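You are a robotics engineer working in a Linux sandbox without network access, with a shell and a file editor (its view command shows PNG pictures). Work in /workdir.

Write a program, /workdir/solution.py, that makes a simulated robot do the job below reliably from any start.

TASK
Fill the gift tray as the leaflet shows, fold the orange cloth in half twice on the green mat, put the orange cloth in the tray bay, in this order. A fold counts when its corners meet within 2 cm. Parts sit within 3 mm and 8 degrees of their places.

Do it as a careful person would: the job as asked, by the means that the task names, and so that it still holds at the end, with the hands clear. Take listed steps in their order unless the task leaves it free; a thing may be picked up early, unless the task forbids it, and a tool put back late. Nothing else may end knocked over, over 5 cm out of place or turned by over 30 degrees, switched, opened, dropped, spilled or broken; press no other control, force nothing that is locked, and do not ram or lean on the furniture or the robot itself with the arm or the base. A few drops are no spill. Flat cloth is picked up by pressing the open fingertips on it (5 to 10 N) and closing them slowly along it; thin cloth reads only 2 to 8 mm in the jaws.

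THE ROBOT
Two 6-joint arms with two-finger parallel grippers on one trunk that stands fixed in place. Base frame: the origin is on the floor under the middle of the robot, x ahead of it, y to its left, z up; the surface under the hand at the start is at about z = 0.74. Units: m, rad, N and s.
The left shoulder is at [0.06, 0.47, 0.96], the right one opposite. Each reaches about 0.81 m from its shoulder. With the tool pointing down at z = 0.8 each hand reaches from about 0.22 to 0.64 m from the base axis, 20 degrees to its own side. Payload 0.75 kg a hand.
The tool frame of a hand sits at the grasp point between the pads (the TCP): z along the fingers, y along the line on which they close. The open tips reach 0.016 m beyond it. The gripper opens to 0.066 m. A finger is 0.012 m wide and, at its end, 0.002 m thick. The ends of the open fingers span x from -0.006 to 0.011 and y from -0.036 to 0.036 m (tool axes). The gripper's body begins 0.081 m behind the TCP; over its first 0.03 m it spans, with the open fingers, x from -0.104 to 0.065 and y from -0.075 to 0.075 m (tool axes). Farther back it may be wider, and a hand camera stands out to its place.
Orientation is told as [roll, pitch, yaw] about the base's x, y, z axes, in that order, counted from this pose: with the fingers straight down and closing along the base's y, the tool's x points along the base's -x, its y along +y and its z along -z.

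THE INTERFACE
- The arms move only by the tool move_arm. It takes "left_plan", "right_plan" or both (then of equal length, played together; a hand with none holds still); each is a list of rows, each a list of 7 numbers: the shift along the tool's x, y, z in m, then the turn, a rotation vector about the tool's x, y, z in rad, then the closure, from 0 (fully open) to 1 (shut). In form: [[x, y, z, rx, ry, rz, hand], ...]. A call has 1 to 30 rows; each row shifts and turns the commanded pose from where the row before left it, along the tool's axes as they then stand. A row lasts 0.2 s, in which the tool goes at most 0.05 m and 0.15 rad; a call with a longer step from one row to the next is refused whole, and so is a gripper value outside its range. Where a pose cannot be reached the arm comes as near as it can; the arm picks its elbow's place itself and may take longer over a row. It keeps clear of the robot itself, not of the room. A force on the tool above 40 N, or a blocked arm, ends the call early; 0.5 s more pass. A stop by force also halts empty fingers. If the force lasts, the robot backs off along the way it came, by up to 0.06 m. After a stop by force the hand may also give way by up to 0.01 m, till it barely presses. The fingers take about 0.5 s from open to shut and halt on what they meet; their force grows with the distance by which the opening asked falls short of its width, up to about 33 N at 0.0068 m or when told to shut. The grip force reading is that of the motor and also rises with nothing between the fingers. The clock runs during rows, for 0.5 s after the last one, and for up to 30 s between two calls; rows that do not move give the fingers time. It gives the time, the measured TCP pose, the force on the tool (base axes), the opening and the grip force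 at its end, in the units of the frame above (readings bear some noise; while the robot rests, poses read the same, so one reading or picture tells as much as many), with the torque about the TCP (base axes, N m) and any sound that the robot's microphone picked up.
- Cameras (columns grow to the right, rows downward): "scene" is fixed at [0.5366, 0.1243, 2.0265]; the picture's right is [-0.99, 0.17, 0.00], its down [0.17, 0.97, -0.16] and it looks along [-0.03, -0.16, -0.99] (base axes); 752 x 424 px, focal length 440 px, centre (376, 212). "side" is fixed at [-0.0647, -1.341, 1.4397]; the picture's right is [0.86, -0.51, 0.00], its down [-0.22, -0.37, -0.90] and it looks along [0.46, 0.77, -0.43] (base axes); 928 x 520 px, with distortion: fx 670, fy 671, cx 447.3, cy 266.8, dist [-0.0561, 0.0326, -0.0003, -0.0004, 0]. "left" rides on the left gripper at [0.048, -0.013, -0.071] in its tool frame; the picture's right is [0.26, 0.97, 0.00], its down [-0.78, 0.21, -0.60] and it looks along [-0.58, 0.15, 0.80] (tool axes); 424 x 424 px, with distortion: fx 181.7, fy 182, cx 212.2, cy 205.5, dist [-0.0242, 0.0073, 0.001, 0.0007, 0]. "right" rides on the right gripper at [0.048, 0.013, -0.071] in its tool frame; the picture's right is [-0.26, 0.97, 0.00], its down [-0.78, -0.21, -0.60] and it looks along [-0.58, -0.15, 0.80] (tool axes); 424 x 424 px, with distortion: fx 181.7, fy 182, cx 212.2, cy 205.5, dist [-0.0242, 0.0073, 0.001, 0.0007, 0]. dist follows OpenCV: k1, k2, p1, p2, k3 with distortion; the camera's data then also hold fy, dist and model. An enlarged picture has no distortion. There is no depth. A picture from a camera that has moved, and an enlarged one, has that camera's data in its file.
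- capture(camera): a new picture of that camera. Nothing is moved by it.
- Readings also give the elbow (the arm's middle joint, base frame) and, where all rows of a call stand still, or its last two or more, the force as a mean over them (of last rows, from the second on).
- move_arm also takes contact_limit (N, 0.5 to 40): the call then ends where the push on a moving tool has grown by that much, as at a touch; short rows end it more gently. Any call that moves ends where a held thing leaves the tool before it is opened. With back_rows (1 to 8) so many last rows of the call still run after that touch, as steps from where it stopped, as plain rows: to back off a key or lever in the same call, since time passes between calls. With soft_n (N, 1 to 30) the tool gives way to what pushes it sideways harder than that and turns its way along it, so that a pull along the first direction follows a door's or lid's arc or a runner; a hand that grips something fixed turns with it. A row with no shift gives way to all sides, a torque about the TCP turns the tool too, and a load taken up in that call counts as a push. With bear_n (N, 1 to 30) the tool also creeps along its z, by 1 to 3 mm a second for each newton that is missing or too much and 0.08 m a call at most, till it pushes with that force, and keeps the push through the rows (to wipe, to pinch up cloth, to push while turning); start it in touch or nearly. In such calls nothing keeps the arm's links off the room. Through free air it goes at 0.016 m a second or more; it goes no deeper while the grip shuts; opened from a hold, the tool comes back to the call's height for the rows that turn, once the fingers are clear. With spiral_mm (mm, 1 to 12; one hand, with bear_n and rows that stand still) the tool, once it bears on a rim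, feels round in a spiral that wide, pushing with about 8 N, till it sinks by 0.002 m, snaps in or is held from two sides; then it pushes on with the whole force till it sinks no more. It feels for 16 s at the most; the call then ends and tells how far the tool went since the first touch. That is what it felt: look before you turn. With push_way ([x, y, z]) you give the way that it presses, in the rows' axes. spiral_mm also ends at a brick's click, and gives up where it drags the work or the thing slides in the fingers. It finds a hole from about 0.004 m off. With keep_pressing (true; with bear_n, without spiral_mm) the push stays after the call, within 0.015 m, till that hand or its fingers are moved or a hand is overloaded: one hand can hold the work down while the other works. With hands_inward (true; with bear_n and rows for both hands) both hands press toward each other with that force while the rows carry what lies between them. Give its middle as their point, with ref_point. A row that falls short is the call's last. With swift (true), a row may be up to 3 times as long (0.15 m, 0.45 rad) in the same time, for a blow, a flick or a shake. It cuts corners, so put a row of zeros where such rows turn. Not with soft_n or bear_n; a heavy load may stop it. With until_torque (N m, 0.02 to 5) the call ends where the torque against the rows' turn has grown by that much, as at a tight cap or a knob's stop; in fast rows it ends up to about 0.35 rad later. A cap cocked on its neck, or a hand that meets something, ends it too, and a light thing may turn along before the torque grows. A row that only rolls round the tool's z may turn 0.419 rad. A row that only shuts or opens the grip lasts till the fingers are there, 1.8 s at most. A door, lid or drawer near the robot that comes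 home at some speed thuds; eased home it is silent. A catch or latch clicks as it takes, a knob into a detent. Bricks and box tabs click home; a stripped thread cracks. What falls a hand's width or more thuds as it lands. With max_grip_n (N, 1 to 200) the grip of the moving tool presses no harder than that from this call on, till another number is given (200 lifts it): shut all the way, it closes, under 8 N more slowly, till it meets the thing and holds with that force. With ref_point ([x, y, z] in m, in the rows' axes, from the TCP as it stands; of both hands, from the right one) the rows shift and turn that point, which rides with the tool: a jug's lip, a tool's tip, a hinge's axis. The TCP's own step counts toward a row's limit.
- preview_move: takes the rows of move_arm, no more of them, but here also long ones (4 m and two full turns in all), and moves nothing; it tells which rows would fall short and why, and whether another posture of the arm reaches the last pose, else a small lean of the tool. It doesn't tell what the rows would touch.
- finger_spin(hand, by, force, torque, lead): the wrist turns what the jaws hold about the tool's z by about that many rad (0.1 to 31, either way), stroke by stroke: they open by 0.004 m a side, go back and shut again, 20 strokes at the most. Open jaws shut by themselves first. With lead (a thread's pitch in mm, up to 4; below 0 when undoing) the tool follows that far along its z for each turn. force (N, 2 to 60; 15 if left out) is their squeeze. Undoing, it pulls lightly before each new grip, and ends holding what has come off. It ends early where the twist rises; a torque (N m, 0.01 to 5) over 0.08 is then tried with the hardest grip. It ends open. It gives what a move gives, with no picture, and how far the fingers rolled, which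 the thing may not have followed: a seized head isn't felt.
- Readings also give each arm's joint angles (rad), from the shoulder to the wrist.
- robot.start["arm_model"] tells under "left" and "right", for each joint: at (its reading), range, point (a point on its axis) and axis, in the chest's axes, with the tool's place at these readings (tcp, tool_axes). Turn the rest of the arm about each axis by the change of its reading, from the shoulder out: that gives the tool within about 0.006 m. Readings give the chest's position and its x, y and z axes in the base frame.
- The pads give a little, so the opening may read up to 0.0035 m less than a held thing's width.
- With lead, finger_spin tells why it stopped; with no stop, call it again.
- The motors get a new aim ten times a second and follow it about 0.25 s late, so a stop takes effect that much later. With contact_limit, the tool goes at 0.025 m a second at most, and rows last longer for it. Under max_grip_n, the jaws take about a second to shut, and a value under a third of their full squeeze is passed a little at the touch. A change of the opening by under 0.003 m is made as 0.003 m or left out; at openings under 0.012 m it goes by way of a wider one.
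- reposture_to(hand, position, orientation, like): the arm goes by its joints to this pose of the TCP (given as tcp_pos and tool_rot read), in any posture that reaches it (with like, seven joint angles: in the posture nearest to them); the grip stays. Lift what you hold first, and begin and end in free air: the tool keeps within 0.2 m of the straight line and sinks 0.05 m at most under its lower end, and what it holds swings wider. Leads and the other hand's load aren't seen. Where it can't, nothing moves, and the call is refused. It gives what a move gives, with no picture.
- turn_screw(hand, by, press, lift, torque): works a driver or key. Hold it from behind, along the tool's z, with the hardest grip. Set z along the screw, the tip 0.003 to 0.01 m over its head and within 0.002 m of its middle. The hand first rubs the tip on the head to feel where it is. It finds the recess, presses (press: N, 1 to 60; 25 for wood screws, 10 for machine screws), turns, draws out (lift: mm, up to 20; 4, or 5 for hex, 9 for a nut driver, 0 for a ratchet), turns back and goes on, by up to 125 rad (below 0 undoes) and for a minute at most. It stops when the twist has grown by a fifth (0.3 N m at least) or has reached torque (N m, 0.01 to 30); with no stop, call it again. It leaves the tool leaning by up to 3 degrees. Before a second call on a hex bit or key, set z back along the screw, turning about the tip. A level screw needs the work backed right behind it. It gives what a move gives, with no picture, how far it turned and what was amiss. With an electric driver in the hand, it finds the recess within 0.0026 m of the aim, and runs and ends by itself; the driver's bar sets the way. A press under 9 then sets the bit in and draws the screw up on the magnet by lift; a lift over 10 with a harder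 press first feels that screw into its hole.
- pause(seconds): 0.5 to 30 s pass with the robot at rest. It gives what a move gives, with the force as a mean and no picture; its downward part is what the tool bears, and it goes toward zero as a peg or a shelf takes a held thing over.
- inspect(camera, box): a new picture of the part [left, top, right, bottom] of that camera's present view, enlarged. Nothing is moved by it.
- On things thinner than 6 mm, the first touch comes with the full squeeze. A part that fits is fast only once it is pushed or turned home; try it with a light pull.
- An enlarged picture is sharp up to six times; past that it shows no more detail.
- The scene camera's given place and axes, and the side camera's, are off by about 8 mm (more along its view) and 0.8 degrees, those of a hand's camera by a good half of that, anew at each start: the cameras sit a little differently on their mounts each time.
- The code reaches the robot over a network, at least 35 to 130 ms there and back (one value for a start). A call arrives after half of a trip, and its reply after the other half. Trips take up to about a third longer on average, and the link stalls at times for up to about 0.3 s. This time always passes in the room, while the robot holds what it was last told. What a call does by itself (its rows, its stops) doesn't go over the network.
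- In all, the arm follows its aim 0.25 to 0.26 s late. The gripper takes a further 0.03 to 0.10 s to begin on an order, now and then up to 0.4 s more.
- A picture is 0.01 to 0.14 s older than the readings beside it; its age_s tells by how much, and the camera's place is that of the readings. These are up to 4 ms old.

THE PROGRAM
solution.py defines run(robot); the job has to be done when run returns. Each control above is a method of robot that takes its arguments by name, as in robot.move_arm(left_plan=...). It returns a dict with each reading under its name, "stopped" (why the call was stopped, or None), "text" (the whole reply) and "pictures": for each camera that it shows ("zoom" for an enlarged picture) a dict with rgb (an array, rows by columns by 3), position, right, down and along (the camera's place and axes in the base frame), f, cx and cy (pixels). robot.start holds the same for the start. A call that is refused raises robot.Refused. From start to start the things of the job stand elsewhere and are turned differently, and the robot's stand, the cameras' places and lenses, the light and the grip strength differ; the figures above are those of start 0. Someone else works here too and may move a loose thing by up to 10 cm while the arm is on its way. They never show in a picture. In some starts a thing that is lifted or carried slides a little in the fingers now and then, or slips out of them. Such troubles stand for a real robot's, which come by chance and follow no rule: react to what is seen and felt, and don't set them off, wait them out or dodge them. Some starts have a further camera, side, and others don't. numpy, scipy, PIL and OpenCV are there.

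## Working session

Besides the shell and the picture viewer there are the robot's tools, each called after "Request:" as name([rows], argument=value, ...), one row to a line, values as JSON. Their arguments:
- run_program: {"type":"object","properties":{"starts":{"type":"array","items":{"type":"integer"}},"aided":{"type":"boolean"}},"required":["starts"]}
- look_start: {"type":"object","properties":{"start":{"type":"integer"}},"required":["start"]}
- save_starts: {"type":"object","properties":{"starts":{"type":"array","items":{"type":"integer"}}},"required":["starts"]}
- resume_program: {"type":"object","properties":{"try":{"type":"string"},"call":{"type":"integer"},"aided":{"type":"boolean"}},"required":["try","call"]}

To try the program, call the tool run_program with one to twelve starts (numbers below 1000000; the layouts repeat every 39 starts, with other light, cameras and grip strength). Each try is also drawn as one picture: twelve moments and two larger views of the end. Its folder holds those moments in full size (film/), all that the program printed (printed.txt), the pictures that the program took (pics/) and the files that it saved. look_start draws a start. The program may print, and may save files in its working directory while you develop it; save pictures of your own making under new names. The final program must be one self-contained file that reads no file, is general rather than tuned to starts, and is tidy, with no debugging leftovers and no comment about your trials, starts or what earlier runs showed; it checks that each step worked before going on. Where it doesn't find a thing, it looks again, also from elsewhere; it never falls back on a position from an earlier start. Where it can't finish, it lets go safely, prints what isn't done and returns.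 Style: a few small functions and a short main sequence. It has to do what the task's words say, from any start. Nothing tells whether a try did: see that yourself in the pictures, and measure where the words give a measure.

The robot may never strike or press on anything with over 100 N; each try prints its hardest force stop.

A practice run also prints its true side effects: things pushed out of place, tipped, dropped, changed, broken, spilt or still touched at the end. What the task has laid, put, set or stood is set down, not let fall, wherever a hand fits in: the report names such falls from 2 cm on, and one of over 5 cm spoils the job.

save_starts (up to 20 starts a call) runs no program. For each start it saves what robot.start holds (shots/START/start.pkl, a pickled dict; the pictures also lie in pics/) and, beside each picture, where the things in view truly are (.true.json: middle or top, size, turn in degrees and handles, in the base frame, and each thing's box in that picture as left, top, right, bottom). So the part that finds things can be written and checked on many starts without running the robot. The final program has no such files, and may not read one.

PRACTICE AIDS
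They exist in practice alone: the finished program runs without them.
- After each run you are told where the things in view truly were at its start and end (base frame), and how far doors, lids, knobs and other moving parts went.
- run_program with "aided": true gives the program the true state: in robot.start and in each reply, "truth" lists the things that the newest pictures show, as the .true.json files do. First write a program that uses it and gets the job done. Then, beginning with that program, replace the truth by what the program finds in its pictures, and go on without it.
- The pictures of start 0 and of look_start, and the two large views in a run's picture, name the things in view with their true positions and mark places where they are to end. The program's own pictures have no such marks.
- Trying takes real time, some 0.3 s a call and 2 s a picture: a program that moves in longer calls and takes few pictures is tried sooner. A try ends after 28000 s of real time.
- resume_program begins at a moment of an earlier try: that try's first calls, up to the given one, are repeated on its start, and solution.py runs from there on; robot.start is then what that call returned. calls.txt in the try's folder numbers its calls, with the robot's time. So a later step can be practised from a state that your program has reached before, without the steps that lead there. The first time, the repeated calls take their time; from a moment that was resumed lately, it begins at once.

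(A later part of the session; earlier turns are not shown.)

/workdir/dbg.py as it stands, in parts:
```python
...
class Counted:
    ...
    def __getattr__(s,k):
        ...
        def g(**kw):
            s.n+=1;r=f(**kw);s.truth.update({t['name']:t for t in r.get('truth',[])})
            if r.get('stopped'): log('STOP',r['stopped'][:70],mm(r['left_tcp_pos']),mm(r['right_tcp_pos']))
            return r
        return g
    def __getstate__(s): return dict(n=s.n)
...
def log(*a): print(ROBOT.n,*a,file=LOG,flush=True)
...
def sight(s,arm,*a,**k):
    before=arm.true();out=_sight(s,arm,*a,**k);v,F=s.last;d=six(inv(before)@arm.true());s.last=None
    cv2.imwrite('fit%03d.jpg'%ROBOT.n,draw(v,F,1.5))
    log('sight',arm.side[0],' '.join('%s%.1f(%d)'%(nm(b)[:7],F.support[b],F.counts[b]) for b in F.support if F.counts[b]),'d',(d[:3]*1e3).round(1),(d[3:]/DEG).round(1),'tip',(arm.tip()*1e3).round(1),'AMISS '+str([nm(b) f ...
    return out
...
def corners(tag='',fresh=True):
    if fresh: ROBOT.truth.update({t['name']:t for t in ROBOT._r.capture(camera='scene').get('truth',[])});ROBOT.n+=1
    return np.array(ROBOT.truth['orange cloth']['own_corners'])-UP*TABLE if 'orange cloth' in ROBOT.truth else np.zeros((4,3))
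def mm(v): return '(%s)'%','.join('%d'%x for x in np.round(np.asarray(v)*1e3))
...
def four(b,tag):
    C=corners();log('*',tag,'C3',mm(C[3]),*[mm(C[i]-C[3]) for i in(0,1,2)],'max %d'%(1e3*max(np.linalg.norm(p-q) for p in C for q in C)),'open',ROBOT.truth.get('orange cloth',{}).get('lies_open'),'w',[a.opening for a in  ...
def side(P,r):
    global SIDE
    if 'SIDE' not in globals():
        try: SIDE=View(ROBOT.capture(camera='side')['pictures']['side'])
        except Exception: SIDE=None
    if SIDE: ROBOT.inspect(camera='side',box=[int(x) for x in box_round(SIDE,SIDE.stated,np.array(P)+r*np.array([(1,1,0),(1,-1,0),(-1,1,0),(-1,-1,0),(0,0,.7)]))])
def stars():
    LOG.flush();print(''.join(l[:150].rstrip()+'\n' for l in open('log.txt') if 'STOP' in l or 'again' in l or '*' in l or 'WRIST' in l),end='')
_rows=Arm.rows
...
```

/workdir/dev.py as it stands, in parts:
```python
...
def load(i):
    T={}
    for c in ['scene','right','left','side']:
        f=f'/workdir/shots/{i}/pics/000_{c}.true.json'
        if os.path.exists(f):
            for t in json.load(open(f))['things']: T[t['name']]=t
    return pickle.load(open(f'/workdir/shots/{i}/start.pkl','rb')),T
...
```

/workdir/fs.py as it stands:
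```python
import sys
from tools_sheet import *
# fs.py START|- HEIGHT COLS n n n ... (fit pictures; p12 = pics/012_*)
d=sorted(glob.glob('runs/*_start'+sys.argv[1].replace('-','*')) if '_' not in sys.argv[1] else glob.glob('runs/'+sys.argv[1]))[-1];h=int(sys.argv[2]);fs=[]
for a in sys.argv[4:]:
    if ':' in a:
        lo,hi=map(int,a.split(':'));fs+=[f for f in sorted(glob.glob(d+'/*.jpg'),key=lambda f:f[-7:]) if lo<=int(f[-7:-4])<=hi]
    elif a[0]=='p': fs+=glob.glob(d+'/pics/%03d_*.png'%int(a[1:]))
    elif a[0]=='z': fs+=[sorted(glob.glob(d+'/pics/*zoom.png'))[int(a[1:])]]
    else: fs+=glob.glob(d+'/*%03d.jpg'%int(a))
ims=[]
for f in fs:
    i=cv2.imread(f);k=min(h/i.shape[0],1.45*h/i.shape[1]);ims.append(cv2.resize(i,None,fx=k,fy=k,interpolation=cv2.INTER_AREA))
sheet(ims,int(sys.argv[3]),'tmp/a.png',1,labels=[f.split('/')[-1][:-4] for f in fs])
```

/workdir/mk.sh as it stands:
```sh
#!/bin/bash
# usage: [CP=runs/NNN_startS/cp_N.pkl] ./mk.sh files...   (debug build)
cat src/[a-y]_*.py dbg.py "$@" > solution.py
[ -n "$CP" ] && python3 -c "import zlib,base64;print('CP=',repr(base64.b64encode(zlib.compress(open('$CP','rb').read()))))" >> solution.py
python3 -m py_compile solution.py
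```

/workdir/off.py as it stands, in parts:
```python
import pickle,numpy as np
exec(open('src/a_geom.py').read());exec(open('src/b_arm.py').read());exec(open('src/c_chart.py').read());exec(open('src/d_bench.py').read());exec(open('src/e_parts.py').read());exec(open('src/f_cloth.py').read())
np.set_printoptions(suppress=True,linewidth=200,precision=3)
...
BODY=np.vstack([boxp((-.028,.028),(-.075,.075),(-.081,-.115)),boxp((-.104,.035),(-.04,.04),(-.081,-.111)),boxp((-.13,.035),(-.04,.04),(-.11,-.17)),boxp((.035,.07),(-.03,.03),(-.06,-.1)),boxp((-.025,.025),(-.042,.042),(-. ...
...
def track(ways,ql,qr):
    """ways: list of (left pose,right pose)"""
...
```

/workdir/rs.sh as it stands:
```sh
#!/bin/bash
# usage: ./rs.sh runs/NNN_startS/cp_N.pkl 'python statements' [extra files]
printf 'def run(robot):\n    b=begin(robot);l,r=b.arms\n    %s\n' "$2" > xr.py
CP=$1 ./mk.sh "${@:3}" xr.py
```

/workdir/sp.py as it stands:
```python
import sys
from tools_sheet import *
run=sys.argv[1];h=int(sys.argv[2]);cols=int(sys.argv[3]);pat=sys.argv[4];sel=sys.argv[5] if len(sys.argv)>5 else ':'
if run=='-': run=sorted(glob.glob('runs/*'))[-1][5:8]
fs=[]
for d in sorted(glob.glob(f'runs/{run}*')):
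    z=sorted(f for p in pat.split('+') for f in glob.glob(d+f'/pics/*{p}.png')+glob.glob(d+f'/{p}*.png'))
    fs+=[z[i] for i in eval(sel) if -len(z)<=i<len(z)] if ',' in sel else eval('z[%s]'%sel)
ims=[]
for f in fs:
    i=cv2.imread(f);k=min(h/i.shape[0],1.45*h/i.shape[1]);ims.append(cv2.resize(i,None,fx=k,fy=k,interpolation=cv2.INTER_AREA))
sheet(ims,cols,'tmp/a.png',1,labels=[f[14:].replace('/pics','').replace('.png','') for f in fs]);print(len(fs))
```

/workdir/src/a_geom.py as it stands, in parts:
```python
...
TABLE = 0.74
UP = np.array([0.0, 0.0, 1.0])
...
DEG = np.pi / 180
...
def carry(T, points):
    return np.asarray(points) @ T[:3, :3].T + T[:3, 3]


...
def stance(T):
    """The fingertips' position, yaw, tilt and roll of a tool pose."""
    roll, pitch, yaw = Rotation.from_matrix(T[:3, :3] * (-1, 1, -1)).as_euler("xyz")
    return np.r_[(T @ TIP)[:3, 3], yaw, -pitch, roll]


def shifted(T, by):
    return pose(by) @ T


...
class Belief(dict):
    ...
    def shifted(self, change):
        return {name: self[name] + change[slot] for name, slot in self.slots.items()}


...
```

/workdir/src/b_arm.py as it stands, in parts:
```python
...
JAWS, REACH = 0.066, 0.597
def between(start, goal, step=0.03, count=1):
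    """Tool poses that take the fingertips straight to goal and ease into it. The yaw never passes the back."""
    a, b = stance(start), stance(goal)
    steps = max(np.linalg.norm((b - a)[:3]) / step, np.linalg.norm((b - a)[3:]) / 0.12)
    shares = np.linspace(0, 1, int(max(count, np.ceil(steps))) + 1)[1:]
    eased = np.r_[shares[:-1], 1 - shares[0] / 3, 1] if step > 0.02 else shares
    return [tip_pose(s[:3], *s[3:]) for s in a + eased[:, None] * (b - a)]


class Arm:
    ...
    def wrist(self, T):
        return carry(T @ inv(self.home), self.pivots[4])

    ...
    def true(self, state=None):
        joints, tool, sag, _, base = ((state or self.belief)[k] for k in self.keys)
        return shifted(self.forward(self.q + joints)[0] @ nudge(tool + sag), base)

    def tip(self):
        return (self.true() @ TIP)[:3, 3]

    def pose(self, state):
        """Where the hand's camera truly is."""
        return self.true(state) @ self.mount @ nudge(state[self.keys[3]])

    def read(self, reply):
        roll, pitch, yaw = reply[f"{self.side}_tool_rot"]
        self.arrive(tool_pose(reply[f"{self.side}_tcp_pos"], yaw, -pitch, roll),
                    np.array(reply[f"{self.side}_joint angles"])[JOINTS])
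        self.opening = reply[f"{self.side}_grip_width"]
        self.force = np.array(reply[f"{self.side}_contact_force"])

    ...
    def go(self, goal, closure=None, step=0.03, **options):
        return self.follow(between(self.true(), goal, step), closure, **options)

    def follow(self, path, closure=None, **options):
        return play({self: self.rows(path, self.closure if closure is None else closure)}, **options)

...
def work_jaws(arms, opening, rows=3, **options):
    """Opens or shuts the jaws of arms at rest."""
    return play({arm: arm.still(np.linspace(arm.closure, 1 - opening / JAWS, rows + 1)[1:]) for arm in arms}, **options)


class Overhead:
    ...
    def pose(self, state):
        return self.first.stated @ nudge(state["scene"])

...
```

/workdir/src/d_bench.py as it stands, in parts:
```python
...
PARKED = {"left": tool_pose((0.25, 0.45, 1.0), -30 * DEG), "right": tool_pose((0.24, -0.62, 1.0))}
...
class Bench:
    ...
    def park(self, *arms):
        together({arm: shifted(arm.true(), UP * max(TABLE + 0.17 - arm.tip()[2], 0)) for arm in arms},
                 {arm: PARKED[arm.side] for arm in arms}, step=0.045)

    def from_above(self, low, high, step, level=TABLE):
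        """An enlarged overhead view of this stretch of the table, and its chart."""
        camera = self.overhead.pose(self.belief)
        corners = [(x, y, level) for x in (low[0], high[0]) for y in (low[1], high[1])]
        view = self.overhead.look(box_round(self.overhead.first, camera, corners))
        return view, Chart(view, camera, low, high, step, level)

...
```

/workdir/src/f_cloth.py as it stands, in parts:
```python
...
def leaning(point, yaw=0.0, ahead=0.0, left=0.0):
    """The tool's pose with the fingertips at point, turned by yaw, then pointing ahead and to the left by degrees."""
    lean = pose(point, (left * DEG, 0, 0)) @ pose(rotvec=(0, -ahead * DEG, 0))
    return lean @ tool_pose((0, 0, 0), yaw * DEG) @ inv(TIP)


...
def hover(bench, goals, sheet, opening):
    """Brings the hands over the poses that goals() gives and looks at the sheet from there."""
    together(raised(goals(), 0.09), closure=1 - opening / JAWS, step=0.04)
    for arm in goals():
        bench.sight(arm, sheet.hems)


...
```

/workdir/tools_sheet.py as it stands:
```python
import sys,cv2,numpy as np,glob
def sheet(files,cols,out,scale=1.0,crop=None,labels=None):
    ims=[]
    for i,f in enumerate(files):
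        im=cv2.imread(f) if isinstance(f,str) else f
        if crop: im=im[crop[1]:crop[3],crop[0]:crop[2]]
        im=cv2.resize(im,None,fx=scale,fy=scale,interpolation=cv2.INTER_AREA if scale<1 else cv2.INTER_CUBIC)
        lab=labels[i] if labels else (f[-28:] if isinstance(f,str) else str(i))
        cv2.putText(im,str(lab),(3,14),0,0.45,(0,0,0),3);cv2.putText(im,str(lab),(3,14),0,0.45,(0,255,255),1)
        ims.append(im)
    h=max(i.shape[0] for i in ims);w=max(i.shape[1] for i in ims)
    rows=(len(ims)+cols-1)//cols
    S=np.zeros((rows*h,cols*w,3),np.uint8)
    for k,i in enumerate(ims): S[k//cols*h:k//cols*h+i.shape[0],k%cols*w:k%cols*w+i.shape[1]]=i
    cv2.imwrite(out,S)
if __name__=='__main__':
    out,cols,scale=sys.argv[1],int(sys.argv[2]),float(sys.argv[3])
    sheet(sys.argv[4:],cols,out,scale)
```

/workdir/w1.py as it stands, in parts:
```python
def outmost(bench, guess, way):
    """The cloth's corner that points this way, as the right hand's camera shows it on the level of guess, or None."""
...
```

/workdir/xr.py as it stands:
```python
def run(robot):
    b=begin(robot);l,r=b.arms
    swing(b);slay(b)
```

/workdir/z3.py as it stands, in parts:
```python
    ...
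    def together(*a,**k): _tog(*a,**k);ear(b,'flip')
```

View /workdir/tmp/a.png

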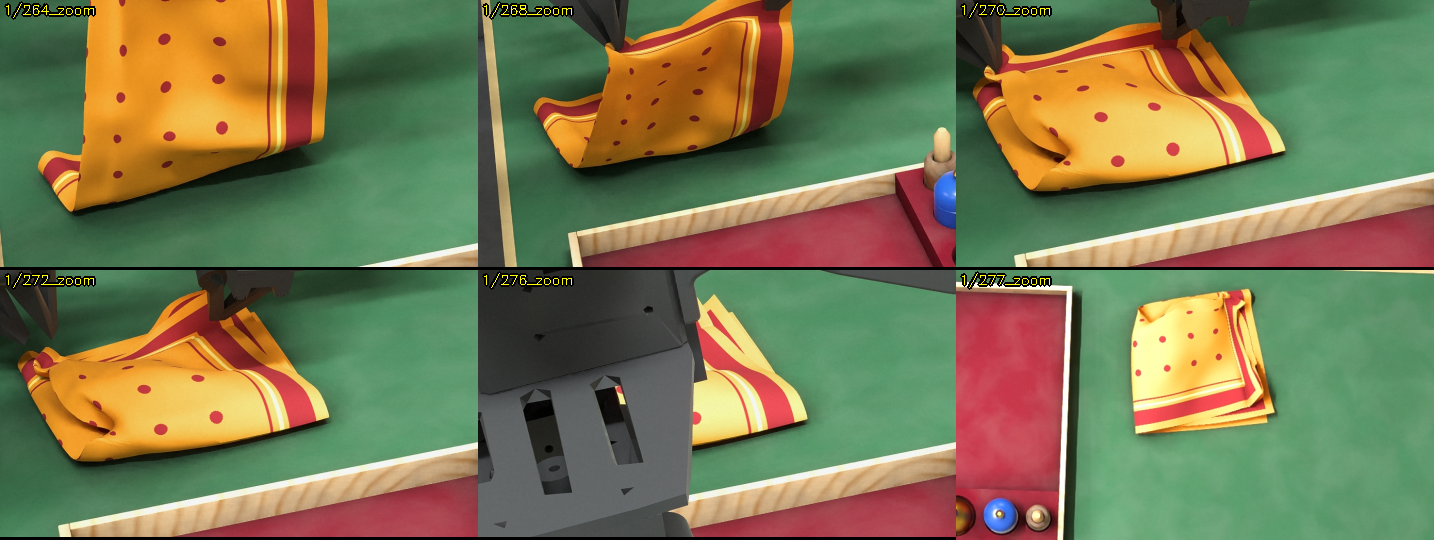

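```bash
cd /workdir; cat > w4.py <<'E'
def flip(b,dx=.018,short=.026,low=.012,sweep=.03,more=0.004):
    left,right=b.arms
    def hands(x,y,height,sd,ahead,yaw,back,left_side,rise=0.0,more=0):
        return {right:leaning((x,y,TABLE+height),0,ahead,sd),left:leaning((x+np.sqrt(span**2-rise**2)+more,y,TABLE+height+rise),yaw,back,left_side)}
    span=np.linalg.norm(left.tip()-right.tip());log('* span %.3f'%span);x,y=right.tip()[:2];corner=np.array([0.31,0.052,TABLE+.002])
    together(hands((x+.31)/2,y-0.015,0.065,28,-3,65,0,-35,.04),hands(.31,(y-0.135)/2,0.12,8,8,30,0,-42,.02),hands(.31,-0.135,0.155,-2,22,0,0,-45),step=0.012)
    b.robot.pause(seconds=2)
    together(*[hands(corner[0]+dx,corner[1]-s,*r) for s,*r in((0.16,0.115,-5,30,10,0,-42),(0.11,0.07,-15,35,40,-4,-34),(0.06,0.04,-20,36,70,-7,-28))],step=0.012)
    for s,*r in((short+.015,0.03,-17,36,85,-10,-28),(short,0.018,-14,36,90,-10,-28)):
        seen=outmost(b,corner,(-1,1,0));corner=corner if seen is None else seen
        C=corners();log('* C3',mm(C[3][:2]),'seen',seen is not None and mm((seen-C[3])[:2]))
        together(hands(corner[0]+dx,corner[1]-s,*r,more=more),step=0.012)
    p=np.r_[left.tip()[:2],TABLE];log('* left',mm(p),mm(right.tip()));side([p],.06)
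    work_jaws([left],0.014,2)
    def at(x,y,h): return leaning(p+(x,y,h),90,-10,-28)
    left.go(at(0,.012,.012),step=.008);left.go(at(0,.03,.011),step=.008);side([p],.06)
    left.go(at(0,.03,.05),step=.01);left.go(leaning(p+(-.03,.015,.05),20,0,-15),step=.02)
    left.go(leaning(p+(-.03,.015,.011),0,0,-15),step=.008);side([p],.06)
    left.go(leaning(p+(.03,.017,.011),0,0,-15),step=.008);side([p],.06)
    left.go(shifted(left.true(),UP*.05),step=.01);side([p],.06);b.park(left);log('* C3',mm(corners()[3][:2]))
    at=np.r_[corner[:2]+(dx,-short+.005),TABLE+low];right.go(leaning(at,0,0,-4),step=.008);t=right.tip()
    work_jaws([right],0.02,3)
    right.go(leaning(at+(0,sweep,0),0,0,6),step=.008)
    right.go(leaning(at+(0,sweep-.02,.05),0,0,6),step=.01);b.park(right);C=four(b,'FOLD2');log('* fell',mm((C[1]-t)[:2]),mm((C[2]-t)[:2]));b.from_above((.24,-.17),(.52,.14),.01);stars()
E
./rs.sh runs/095_start1/cp_214.pkl "flip(b)" w1.py w4.py
```

```text
(no output)
```

Request:
resume_program(try="095_start1", call=214, aided=true)

```text
start 1: the program ran to its end; ended at 369 s after 32 calls; force stops 0; side effects: none; picture: runs/101_start1/film.png
truly, at the start (base frame, m): incense stand middle [0.493, -0.096, 0.757], turned 58.0 degrees; blue powder jar middle [0.398, -0.11, 0.765], turned -89.0 degrees; brass bell middle [0.353, -0.034, 0.779], turned 152.0 degrees; green powder jar middle [0.579, -0.018, 0.765], turned -121.0 degrees; brass candlestick middle [0.477, -0.012, 0.763], turned -71.0 degrees; white candle middle [0.261, -0.127, 0.765], turned -165.0 degrees; stubby incense stick middle [0.26, -0.024, 0.758], turned -95.0 degrees; orange cloth middle [0.484, 0.206, 0.742], its own corners [[0.321, 0.377, 0.74], [0.307, 0.048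, 0.74], [0.647, 0.033, 0.74], [0.661, 0.363, 0.74]], 100% lying open; green mat top [0.547, 0.02, 0.74], turned -90.0 degrees; tray bay top [0.365, -0.285, 0.745], turned -90.0 degrees; red-lined gift tray middle [0.396, -0.285, 0.752], turned -90.0 degrees
truly, at the end (base frame, m): incense stand middle [0.511, -0.191, 0.769], turned 57.0 degrees; blue powder jar middle [0.511, -0.232, 0.777], turned -80.0 degrees; brass bell middle [0.513, -0.283, 0.791], turned 151.0 degrees; green powder jar middle [0.511, -0.331, 0.777], turned 148.0 degrees; brass candlestick middle [0.512, -0.377, 0.775], turned -56.0 degrees; white candle middle [0.513, -0.377, 0.807], turned -166.0 degrees; stubby incense stick middle [0.512, -0.191, 0.792], turned -96.0 degrees; orange cloth middle [0.362, 0.021, 0.746], its own corners [[0.299, 0.106, 0.741], [0.306, 0.093, 0.758], [0.301, 0.085, 0.752], [0.29, 0.096, 0.74]], 22% lying open; green mat top [0.547, 0.02, 0.74], turned -90.0 degrees; tray bay top [0.365, -0.285, 0.745], turned -90.0 degrees; gold parcel middle [0.337, -0.675, 0.757], turned -85.0 degrees; wick packet middle [0.447, -0.675, 0.755], turned -93.0 degrees; teal box lid flap middle [0.412, -0.783, 0.741], turned to 0.0 degrees (shut 90.0, open 0.0); teal box left lid wing middle [0.276, -0.896, 0.741], turned to 0.0 degrees (shut 90.0, open 0.0); teal box lid middle [0.412, -0.899, 0.741], turned to 0.0 degrees (shut 90.0, open 0.0)
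truly, parts that move: teal box lid flap turns from 90 (shut) to 0 (open) degrees: 0 at the start, 0 to 0 on the way, 0 at the end; teal box left lid wing turns from 90 (shut) to 0 (open) degrees: 0 at the start, 0 to 0 on the way, 0 at the end; teal box lid turns from 90 (shut) to 0 (open) degrees: 0 at the start, 0 to 0 on the way, 0 at the end
214 * span 0.117
219 * C3 (292,64) seen False
222 * C3 (292,65) seen (16,8)
223 * left (448,47,740) (327,44,760)
239 * C3 (293,73)
245 * FOLD2 C3 (290,96,0) (9,10,1) (16,-3,18) (11,-11,12) max 24 open 0.22 w [0.0146, 0.0196]
245 * fell (-23,42) (-28,34)
```

```bash
cd /workdir; python3 sp.py - 300 3 zoom -6:
```

```text
6
```

View /workdir/tmp/a.png

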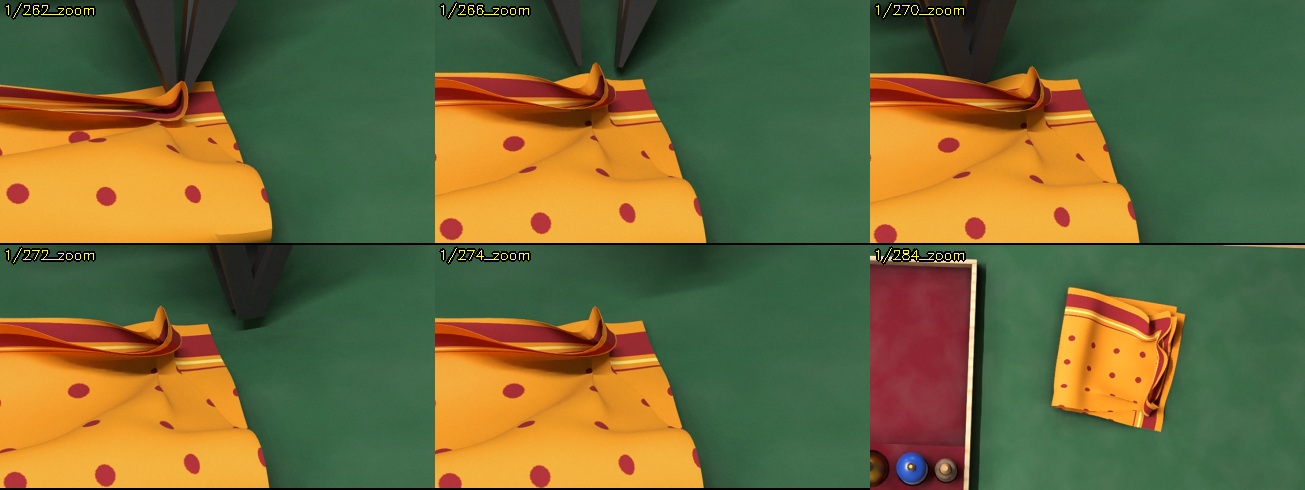

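```bash
cd /workdir; python3 - <<'E'
exec(open('off.py').read())
span=.125
def hands(x,y,h,ry,ra,rs,ly,la,ls,rise=0):
    return leaning((x+np.sqrt(span**2-rise**2),y,TABLE+h+rise),ly,la,ls),leaning((x,y,TABLE+h),ry,ra,rs)
W=[(.335,-.025,.02,90,50,0,90,0,-20,.07),(.325,-.04,.07,115,52,0,65,0,-35,.03),(.315,-.08,.12,145,58,0,30,0,-42,.01),(.31,-.135,.155,175,62,0,0,0,-45),(.32,-.108,.115,195,58,0,10,0,-42),(.32,-.058,.07,220,52,0,40,0,-34),(.32,-.008,.04,245,50,0,70,0,-28),(.32,.03,.018,260,47,0,90,0,-25)]
track([(l,r) for l,r in [hands(*w) for w in W]],np.array([40,45,87,14,55,140])*DEG,np.array([80,43,95,-60,60,0])*DEG)
E
```

```text
gap 68 low 133 24 stretch 0.568 0.466 q5 62 53 [ 15.  63. 132.] [-68.  53.  35.]
gap 65 low 114 65 stretch 0.563 0.462 q5 49 53 [33. 49. 92.] [-68.  56.  10.]
gap 77 low 138 75 stretch 0.561 0.438 q5 48 56 [38. 48. 57.] [-74.  61. -15.]
gap 81 low 165 94 stretch 0.596 0.392 q5 49 59 [33. 56. 39.] [-78.  63. -39.]
gap 0 low 126 64 stretch 0.596 0.617 q5 51 31 [35. 52. 43.] [175.  59. -17.]
gap 75 low 89 45 stretch 0.580 0.419 q5 48 52 [31. 49. 70.] [175.  53. -48.]
gap 68 low 71 38 stretch 0.557 0.470 q5 46 50 [28. 46. 98.] [175.  50. -76.]
gap 65 low 57 23 stretch 0.532 0.510 q5 43 47 [ 27.  44. 114.] [175.  48. -95.]
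```

```bash
cd /workdir; python3 - <<'E'
s=open('src/b_arm.py').read()
s=s.replace('''ease into it. The yaw never passes the back."""
    a, b = stance(start), stance(goal)
''','''ease into it. Only short turns pass the back."""
    a, b = stance(start), stance(goal)
    b[3] -= 2 * np.pi * np.fix((b[3] - a[3]) / (310 * DEG))
''')
open('src/b_arm.py','w').write(s)
E
python3 - <<'E'
exec(open('off.py').read())
span=.125
def hands(x,y,h,ry,ra,rs,ly,la,ls,rise=0):
    return leaning((x+np.sqrt(span**2-rise**2),y,TABLE+h+rise),ly,la,ls),leaning((x,y,TABLE+h),ry,ra,rs)
W=[(.335,-.025,.02,90,50,0,90,0,-20,.07),(.325,-.04,.07,115,52,0,65,0,-35,.03),(.315,-.08,.12,145,58,0,30,0,-42,.01),(.31,-.135,.155,175,62,0,0,8,-45),(.32,-.108,.115,195,58,0,10,5,-42),(.32,-.058,.07,220,52,0,40,0,-34),(.32,-.008,.04,245,50,0,70,0,-28),(.32,.03,.018,265,47,0,90,0,-25)]
track([(l,r) for l,r in [hands(*w) for w in W]],np.array([40,45,87,14,55,140])*DEG,np.array([80,43,95,-60,60,0])*DEG)
for w in W: print((Rr.wrist(hands(*w)[1])-UP*TABLE).round(3),carry(hands(*w)[1],BODY)[:,0].min().round(3),end=' ')
print(Rr.pivots,Rr.limits/DEG)
E
```

```text
gap 68 low 133 24 stretch 0.568 0.466 q5 62 53 [ 15.  63. 132.] [-68.  53.  35.]
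gap 65 low 114 65 stretch 0.563 0.462 q5 49 53 [33. 49. 92.] [-68.  56.  10.]
gap 77 low 138 75 stretch 0.561 0.438 q5 48 56 [38. 48. 57.] [-74.  61. -15.]
gap 78 low 163 94 stretch 0.578 0.392 q5 42 59 [28. 42. 41.] [-78.  63. -39.]
gap 81 low 127 64 stretch 0.577 0.369 q5 42 58 [32. 44. 44.] [-77.  58. -60.]
gap 75 low 89 45 stretch 0.570 0.419 q5 44 54 [31. 49. 70.] [-70.  55. -91.]
gap 68 low 71 38 stretch 0.557 0.470 q5 46 54 [28. 46. 98.] [ -65.   56. -122.]
gap 65 low 57 24 stretch 0.532 0.510 q5 43 55 [ 27.  44. 114.] [ -59.   57. -150.]
[ 0.169 -0.021  0.159] 0.166 [ 0.153 -0.037  0.202] 0.121 [ 0.13  -0.078  0.232] 0.086 [ 0.117 -0.135  0.254] 0.081 [ 0.134 -0.109  0.227] 0.088 [ 0.148 -0.06   0.201] 0.094 [ 0.153 -0.011  0.178] 0.117 [0.161 0.026 0.166] 0.148 [[ 0.06  -0.47   0.912]
 [ 0.06  -0.47   0.96 ]
 [ 0.113 -0.379  1.247]
 [ 0.213 -0.206  1.264]
 [ 0.263 -0.12   1.272]
 [ 0.262 -0.122  1.167]] [[-175.  175.]
 [-104.   70.]
 [   2.  178.]
 [-175.  175.]
 [-105.  126.]
 [-175.  175.]]
```

```bash
cd /workdir; cat > w5.py <<'E'
def lift2(b,sheet,end,out=.010,inn=-.008,opening=.036,high=.09):
    arm,end=b.left,np.r_[end[:2],TABLE]+(out,inn,0)
    arm.go(leaning(end+(0,0.1,0.1),0,0,-10),step=0.045)
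    hover(b,lambda:{arm:leaning(end,90,0,-20)},sheet,opening)
    arm.go(leaning(end+UP*0.019,90,0,-20),step=0.015);arm.go(leaning(end+UP*0.004,90,0,-20),step=0.004)
    work_jaws([arm],0,8);assert arm.opening>.0005
    arm.go(leaning(end+(-0.025,0.01,high),90,0,-20),step=0.012)
def scoop4(b,corner,dy=.014,deep=.02,h=.004,wide=.056):
    arm=b.right;corner=corner+(.012,0,.012)
    def low_finger(x,y,z,opening=wide): return leaning((corner[0]+x,corner[1]+y,TABLE+z),90,50,0)@pose((0,-opening/2,0))
    R=[];arm.go(leaning((.3,-.25,.92),45,25,-5),1-wide/JAWS,step=.045)
    for k,(x,y,z) in enumerate(((-.04,-.03,.06),(-.035,.03,.03))):
        arm.go(low_finger(x,y,z),step=(.04,.015)[k]);b.sight(arm)
        p=outmost(b,corner,(-1,-1,0));e=arm.pose(b.belief)[:3,3];R.append((p,(e-p)/(e-p)[2]))
    (p,u),(q,v)=R;dz=(q-p)@(u-v)/((u-v)@(u-v)+.04);C=corners()+UP*TABLE
    log('* pred',mm(corner-C[1]),'tri',mm((p+q+dz*(u+v))/2-C[1]),'C2',mm(C[2]-C[1]),'z',mm(C[1:3,2]-TABLE))
    corner=(p+q+dz*(u+v))/2
    arm.go(low_finger(-.025,dy,h),step=0.006);side([corner+(.02,0,0)],.07)
    arm.follow(between(arm.true(),low_finger(deep,dy,h),0.008))
    shares=np.r_[np.linspace(.1,1,10),1,1]
    arm.follow([low_finger(deep+0.003*t,dy,h+0.012*t,wide*(1-t)) for t in shares],1-wide*(1-shares)/JAWS);ear(b,'shut');side([corner+(.02,0,0)],.07)
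def ear(b,tag):
    C=corners()+UP*TABLE;t=b.right.tip();log('*',tag,'tip',mm(t-UP*TABLE),'C1',mm(C[1]-t),'C2',mm(C[2]-t),'C3',mm(C[3][:2]),'C0',mm(C[0]-C[3]),b.right.opening)
def flip(b,dx=.02,short=.014):
    left,right=b.arms
    def hands(x,y,h,ry,ra,ly,la,ls,rise=0):
        return {right:leaning((x,y,TABLE+h),ry,ra,0),left:leaning((x+np.sqrt(span**2-rise**2),y,TABLE+h+rise),ly,la,ls)}
    span=np.linalg.norm(left.tip()-right.tip());log('* span %.3f'%span);x,y=right.tip()[:2];corner=np.array([0.30,0.06,TABLE+.002])
    together(hands((x+.32)/2,y-.015,.07,115,52,65,0,-35,.03),hands(.32,(y-.135)/2,.12,145,58,30,0,-42,.01),hands(.315,-.135,.155,175,62,0,8,-45),step=.012)
    b.robot.pause(seconds=1);ear(b,'hung');side([right.tip()+(.06,0,-.04)],.1)
    together(*[hands(corner[0]+dx,corner[1]-s,*r) for s,*r in((.16,.115,195,58,10,5,-42),(.11,.07,220,52,40,0,-34),(.06,.04,245,50,70,0,-28))],step=.012)
    for s,*r in((short+.02,.028,258,48,85,0,-26),(short,.018,268,47,90,0,-25)):
        seen=outmost(b,corner,(-1,1,0));corner=corner if seen is None else seen
        C=corners();log('* C3',mm(C[3][:2]),mm(C[0]-C[3]),'seen',seen is not None and mm((seen-C[3])[:2]))
        together(hands(corner[0]+dx,corner[1]-s,*r),step=0.012)
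    ear(b,'laid');side([right.tip()+(.06,0,-.02)],.09);t=right.tip()
    work_jaws(b.arms,.016,3)
    together({left:shifted(left.true(),UP*.04),right:shifted(right.true(),(-.035,0,.004))},step=.01)
    together({left:shifted(left.true(),UP*.06),right:leaning(t+(-.03,0,.14),190,30,0)},{left:PARKED['left'],right:leaning(t+(-.03,-.2,.2),90,10,0)},step=.04);b.park(right)
    C=four(b,'FOLD2');log('* fell',mm((C[1]-t)[:2]),mm((C[2]-t)[:2]));side([t+(.06,0,-.02)],.09);b.from_above((.24,-.17),(.52,.14),.01);stars()
E
./rs.sh runs/081_start1/cp_195.pkl "sh=find_cloth(b);b.last=None;lift2(b,sh,b.end);scoop4(b,sh.points(b.belief)[2]);cp(b,'scooped');flip(b)" w1.py w5.py
```

```text
(no output)
```

Request:
resume_program(try="081_start1", call=195, aided=true)

```text
start 1: the program ran to its end; ended at 369 s after 45 calls; force stops 1, the hardest at 40 N; side effects: none; picture: runs/102_start1/film.png
truly, at the start (base frame, m): incense stand middle [0.493, -0.096, 0.757], turned 58.0 degrees; blue powder jar middle [0.398, -0.11, 0.765], turned -89.0 degrees; brass bell middle [0.353, -0.034, 0.779], turned 152.0 degrees; green powder jar middle [0.579, -0.018, 0.765], turned -121.0 degrees; brass candlestick middle [0.477, -0.012, 0.763], turned -71.0 degrees; white candle middle [0.261, -0.127, 0.765], turned -165.0 degrees; stubby incense stick middle [0.26, -0.024, 0.758], turned -95.0 degrees; orange cloth middle [0.484, 0.206, 0.742], its own corners [[0.321, 0.377, 0.74], [0.307, 0.048, 0.74], [0.647, 0.033, 0.74], [0.661, 0.363, 0.74]], 100% lying open; green mat top [0.547, 0.02, 0.74], turned -90.0 degrees; tray bay top [0.365, -0.285, 0.745], turned -90.0 degrees; red-lined gift tray middle [0.396, -0.285, 0.752], turned -90.0 degrees
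truly, at the end (base frame, m): incense stand middle [0.511, -0.191, 0.769], turned 57.0 degrees; blue powder jar middle [0.511, -0.232, 0.777], turned -80.0 degrees; brass bell middle [0.513, -0.283, 0.791], turned 151.0 degrees; green powder jar middle [0.511, -0.331, 0.777], turned 148.0 degrees; brass candlestick middle [0.512, -0.377, 0.775], turned -56.0 degrees; white candle middle [0.513, -0.377, 0.807], turned -166.0 degrees; stubby incense stick middle [0.512, -0.191, 0.792], turned -96.0 degrees; orange cloth middle [0.455, 0.081, 0.753], its own corners [[0.337, 0.08, 0.74], [0.426, 0.191, 0.744], [0.365, 0.139, 0.74], [0.323, 0.059, 0.74]], 22% lying open; green mat top [0.547, 0.02, 0.74], turned -90.0 degrees; tray bay top [0.365, -0.285, 0.745], turned -90.0 degrees; gold parcel middle [0.337, -0.675, 0.757], turned -85.0 degrees; wick packet middle [0.447, -0.675, 0.755], turned -93.0 degrees; teal box lid flap middle [0.412, -0.783, 0.741], turned to 0.0 degrees (shut 90.0, open 0.0); teal box left lid wing middle [0.276, -0.896, 0.741], turned to 0.0 degrees (shut 90.0, open 0.0); teal box lid middle [0.412, -0.899, 0.741], turned to 0.0 degrees (shut 90.0, open 0.0)
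truly, parts that move: teal box lid flap turns from 90 (shut) to 0 (open) degrees: 0 at the start, 0 to 0 on the way, 0 at the end; teal box left lid wing turns from 90 (shut) to 0 (open) degrees: 0 at the start, 0 to 0 on the way, 0 at the end; teal box lid turns from 90 (shut) to 0 (open) degrees: 0 at the start, 0 to 0 on the way, 0 at the end
211 * pred (-9,-5,-9) tri (-1,-5,-5) C2 (-8,-13,0) z (21,21)
215 STOP stopped in row 7 (right hand): the force on the tool passed its limit  (431,26,832) (348,-34,773)
217 * shut tip (361,-30,15) C1 (-18,-5,10) C2 (-27,-15,13) C3 (284,282) C0 (4,6,0) 0.002
218 * span 0.106
221 * hung tip (315,-134,157) C1 (-17,1,10) C2 (-18,-1,20) C3 (324,89) C0 (3,4,0) 0.0017
225 * C3 (324,89) (5,4,0) seen (9,-2)
228 * C3 (321,75) (6,7,3) seen False
229 STOP stopped in row 14 (left hand): the arm was blocked; the commanded pose (561,142,761) (374,101,798)
230 * laid tip (383,119,52) C1 (49,70,-50) C2 (-16,3,4) C3 (323,61) C0 (16,22,0) 0.0017
232 WRIST right 43 0.552 [  75.   55.   64.  -56.   44. -170.]
233 WRIST right 49 0.636 [ 57.  22.  70.  -8.  83. -32.]
238 * FOLD2 C3 (323,59,0) (14,21,0) (103,132,4) (42,80,0) max 167 open 0.22 w [0.0157, 0.0165]
238 * fell (43,72) (-18,20)
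```

```bash
cd /workdir; python3 sp.py - 300 3 zoom -6:
```

```text
6
```

View /workdir/tmp/a.png

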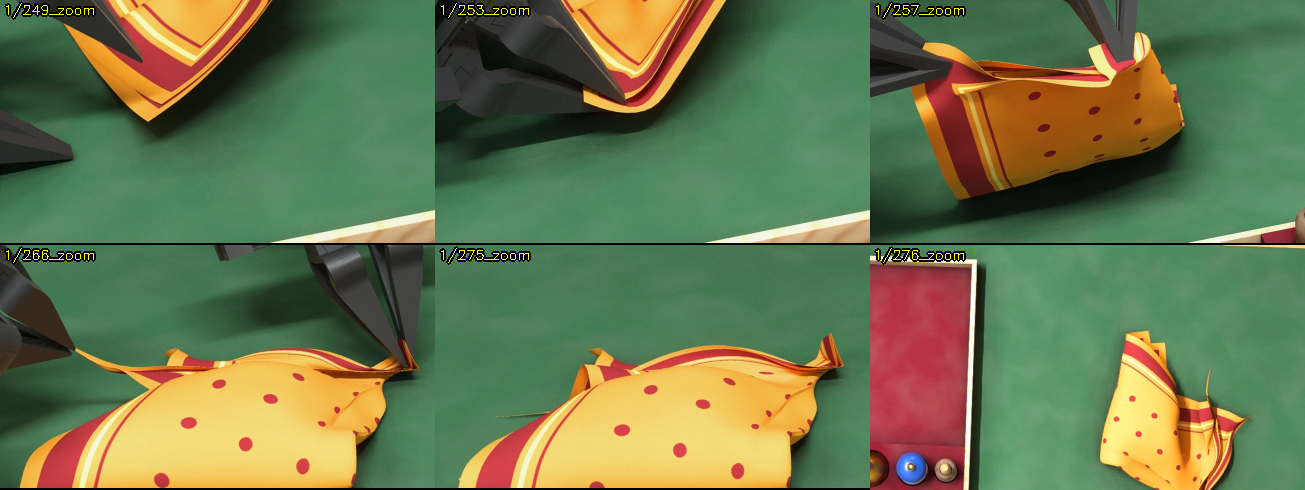

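```bash
cd /workdir; sed -n '/^21[0-9]/,$p' runs/102_start1/log.txt | cut -c1-170 | head -22; grep -E '^22[2-9] ' runs/102_start1/calls.txt | cut -c1-300; python3 fs.py - 330 3 p260 p261 p262 p263 p264 p265; ls runs/102_start1/pics | tail -32 | grep png | tr '\n' ' '
```

```text
211 * pred (-9,-5,-9) tri (-1,-5,-5) C2 (-8,-13,0) z (21,21)
215 STOP stopped in row 7 (right hand): the force on the tool passed its limit  (431,26,832) (348,-34,773)
217 * shut tip (361,-30,15) C1 (-18,-5,10) C2 (-27,-15,13) C3 (284,282) C0 (4,6,0) 0.002
218 checkpoint scooped
218 * span 0.106
221 * hung tip (315,-134,157) C1 (-17,1,10) C2 (-18,-1,20) C3 (324,89) C0 (3,4,0) 0.0017
225 * C3 (324,89) (5,4,0) seen (9,-2)
228 * C3 (321,75) (6,7,3) seen False
229 STOP stopped in row 14 (left hand): the arm was blocked; the commanded pose (561,142,761) (374,101,798)
230 * laid tip (383,119,52) C1 (49,70,-50) C2 (-16,3,4) C3 (323,61) C0 (16,22,0) 0.0017
232 WRIST right 43 0.552 [  75.   55.   64.  -56.   44. -170.]
233 WRIST right 49 0.636 [ 57.  22.  70.  -8.  83. -32.]
238 * FOLD2 C3 (323,59,0) (14,21,0) (103,132,4) (42,80,0) max 167 open 0.22 w [0.0157, 0.0165]
238 * fell (43,72) (-18,20)
222 334.0 s inspect
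223 336.1 s move_arm
224 336.2 s capture
225 336.3 s capture
226 340.2 s move_arm
227 340.3 s capture
228 340.4 s capture
229 343.8 s move_arm
246_scene.png 248_side.png 249_zoom.png 252_scene.png 253_zoom.png 256_scene.png 257_zoom.png 259_right.png 260_scene.png 262_right.png 263_scene.png 265_scene.png 266_zoom.png 274_scene.png 275_zoom.png 276_zoom.png 
```

```bash
cd /workdir; python3 - <<'E'
from tools_sheet import *
import json
d='runs/102_start1/pics/'
ims=[cv2.resize(cv2.imread(d+f)[130:380,280:560],None,fx=1.3,fy=1.3) for f in('260_scene.png','263_scene.png')]+[cv2.resize(cv2.imread(d+f),(325,325)) for f in('259_right.png','262_right.png')]
sheet(ims,4,'tmp/a.png')
for f in('259','262'): print(json.load(open(d+f+'_right.json'))['position'])
E
```

```text
[0.2736, -0.1236, 0.949]
[0.3751, 0.0231, 0.9205]
```

View /workdir/tmp/a.png

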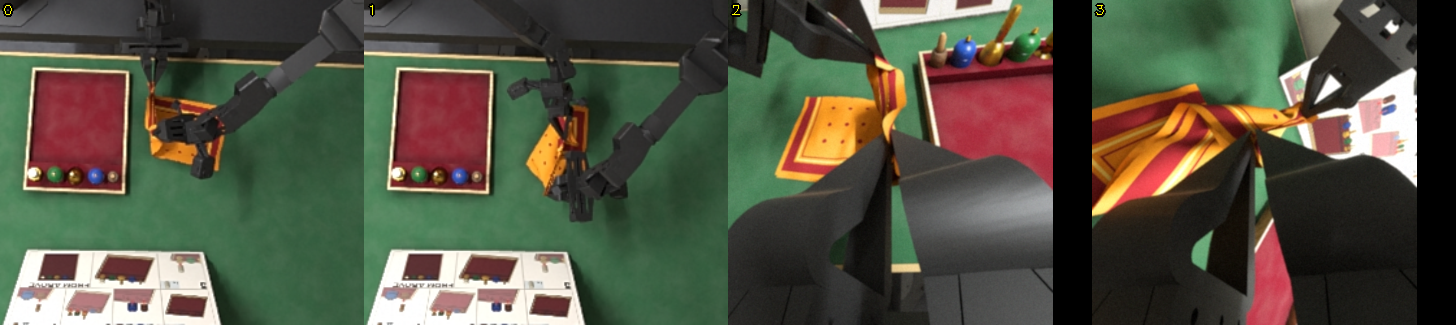

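```bash
cd /workdir; python3 - <<'E'
s=open('dbg.py').read()
s=s.replace("            return r\n        return g","            if k=='move_arm' and not r.get('stopped') and any(w in r['text'] for w in('short','could not','reach')): log('STOP? ',r['text'][:330].replace('\\n',' | '))\n            return r\n        return g")
s=s.replace("l[:150].rstrip()","l[:(340 if 'STOP?' in l else 150)].rstrip()")
open('dbg.py','w').write(s)
E
cat > w6.py <<'E'
def probe(b):
    left,right=b.arms
    def hands(x,y,h,ry,ra,ly,la,ls,rise=0):
        return {right:leaning((x,y,TABLE+h),ry,ra,0),left:leaning((x+np.sqrt(span**2-rise**2),y,TABLE+h+rise),ly,la,ls)}
    span=np.linalg.norm(left.tip()-right.tip());x,y=right.tip()[:2]
    together(hands((x+.32)/2,y-.015,.07,115,52,65,0,-35,.03),hands(.32,(y-.135)/2,.12,145,58,30,0,-42,.01),hands(.315,-.135,.155,175,62,0,8,-45),step=.012)
    print(right.reply['text'][:900]);print(list(right.reply))
    together(*[hands(.32,.06-s,*r) for s,*r in((.16,.115,195,58,10,5,-42),(.11,.07,220,52,40,0,-34),(.06,.04,245,50,70,0,-28))],step=.012)
    print(right.reply['text'][:900])
E
./rs.sh runs/102_start1/cp_218.pkl "probe(b)" w1.py w5.py w6.py
```

```text
(no output)
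```

Request:
resume_program(try="102_start1", call=218, aided=true)

```text
start 1: the program ran to its end; ended at 334 s after 2 calls; force stops 1, the hardest at 40 N; side effects: gift cloth is still touched; picture: runs/103_start1/film.png
truly, at the start (base frame, m): incense stand middle [0.493, -0.096, 0.757], turned 58.0 degrees; blue powder jar middle [0.398, -0.11, 0.765], turned -89.0 degrees; brass bell middle [0.353, -0.034, 0.779], turned 152.0 degrees; green powder jar middle [0.579, -0.018, 0.765], turned -121.0 degrees; brass candlestick middle [0.477, -0.012, 0.763], turned -71.0 degrees; white candle middle [0.261, -0.127, 0.765], turned -165.0 degrees; stubby incense stick middle [0.26, -0.024, 0.758], turned -95.0 degrees; orange cloth middle [0.484, 0.206, 0.742], its own corners [[0.321, 0.377, 0.74], [0.307, 0.048, 0.74], [0.647, 0.033, 0.74], [0.661, 0.363, 0.74]], 100% lying open; green mat top [0.547, 0.02, 0.74], turned -90.0 degrees; tray bay top [0.365, -0.285, 0.745], turned -90.0 degrees; red-lined gift tray middle [0.396, -0.285, 0.752], turned -90.0 degrees
truly, at the end (base frame, m): incense stand middle [0.511, -0.191, 0.769], turned 57.0 degrees; blue powder jar middle [0.511, -0.232, 0.777], turned -80.0 degrees; brass bell middle [0.513, -0.283, 0.791], turned 151.0 degrees; green powder jar middle [0.511, -0.331, 0.777], turned 148.0 degrees; brass candlestick middle [0.512, -0.377, 0.775], turned -56.0 degrees; white candle middle [0.513, -0.377, 0.807], turned -166.0 degrees; stubby incense stick middle [0.512, -0.191, 0.792], turned -96.0 degrees; orange cloth middle [0.38, -0.049, 0.776], its own corners [[0.329, 0.095, 0.74], [0.302, -0.106, 0.873], [0.301, -0.105, 0.885], [0.325, 0.092, 0.74]], 29%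 lying open; green mat top [0.547, 0.02, 0.74], turned -90.0 degrees; tray bay top [0.365, -0.285, 0.745], turned -90.0 degrees; red-lined gift tray middle [0.396, -0.285, 0.752], turned -90.0 degrees; leaflet middle [0.781, -0.178, 0.873], turned -89.0 degrees
truly, parts that move: teal box lid flap turns from 90 (shut) to 0 (open) degrees: 0 at the start, 0 to 0 on the way, 0 at the end; teal box left lid wing turns from 90 (shut) to 0 (open) degrees: 0 at the start, 0 to 0 on the way, 0 at the end; teal box lid turns from 90 (shut) to 0 (open) degrees: 0 at the start, 0 to 0 on the way, 0 at the end
time_s: 332.3
left_tcp_pos: [0.422, -0.1174, 0.899]
left_tool_rot: [-0.794, 0.026, 0.152]
left_contact_force: [-6.1, 5.3, 2.2]
left_torque: [0.15, 0.08, -0.11]
left_grip_width: 0.002
left_gripper_force: 12.8
left_joint angles: [0.913, 0.888, 0.0, 0.899, 0.581, 0.721, 0.759]
left_elbow: [0.225, 0.2562, 1.103]
right_tcp_pos: [0.3012, -0.1474, 0.9019]
right_tool_rot: [-0.134, 1.073, 2.925]
right_contact_force: [2.2, 6.6, -4.6]
right_torque: [0.09, 0.19, 0.06]
right_grip_width: 0.0017
right_gripper_force: 5.2
right_joint angles: [1.377, 0.312, 0.0, 2.138, -1.332, 1.119, -0.709]
right_elbow: [0.0891, -0.3238, 1.227]
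left joints allow a turn about the tool's z of: [3.665, -2.269]
right joints allow a turn about the tool's z of: [3.665, -2.269]
chest position: [-0.0, 0.0, 0.96]
chest axes: [[1.0, 0.0, 0.0], [0.0, 1.0, 0.0], [0.0, 0.0, 1.0]]
stops so far: 1, the hardest at 40 N
['stopped', 'text', 'time_s', 'left_tcp_pos', 'left_tool_rot', 'left_contact_force', 'left_torque', 'left_grip_width', 'left_gripper_force', 'left_joint angles', 'left_elbow', 'right_tcp_pos', 'right_tool_rot', 'right_contact_force', 'right_torque', 'right_grip_width', 'right_gripper_force', 'right_joint angles', 'right_elbow', "left joints allow a turn about the tool's z of", "right joints allow a turn about the tool's z of", 'chest position', 'chest axes', 'stops so far', 'truth', 'pictures']
time_s: 334.4
left_tcp_pos: [0.426, -0.0832, 0.8583]
left_tool_rot: [-0.723, 0.174, 0.246]
left_contact_force: [10.7, -13.2, -5.3]
left_torque: [0.08, 0.11, -0.15]
left_grip_width: 0.002
left_gripper_force: 13.1
left_joint angles: [0.862, 0.878, 0.0, 1.033, 0.67, 0.724, 0.777]
left_elbow: [0.2351, 0.266, 1.106]
right_tcp_pos: [0.3052, -0.1215, 0.8687]
right_tool_rot: [0.27, 0.967, -2.866]
right_contact_force: [-0.4, -5.9, 1.7]
right_torque: [-0.03, -0.14, -0.05]
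right_grip_width: 0.0017
right_gripper_force: 5.8
right_joint angles: [1.354, 0.415, 0.0, 2.042, -1.292, 1.033, -0.995]
right_elbow: [0.098, -0.298, 1.2099]
right hand out of reach, approached as far as the arm can: row 7 (row 7: the arm would meet the robot's body; short by 0.007 m and 0.052 rad)
left joints allow a turn about the tool's z of: [3.84, -2.269]
right joints allow a turn about the tool's z of: [0.175, -1.92]
chest p
```

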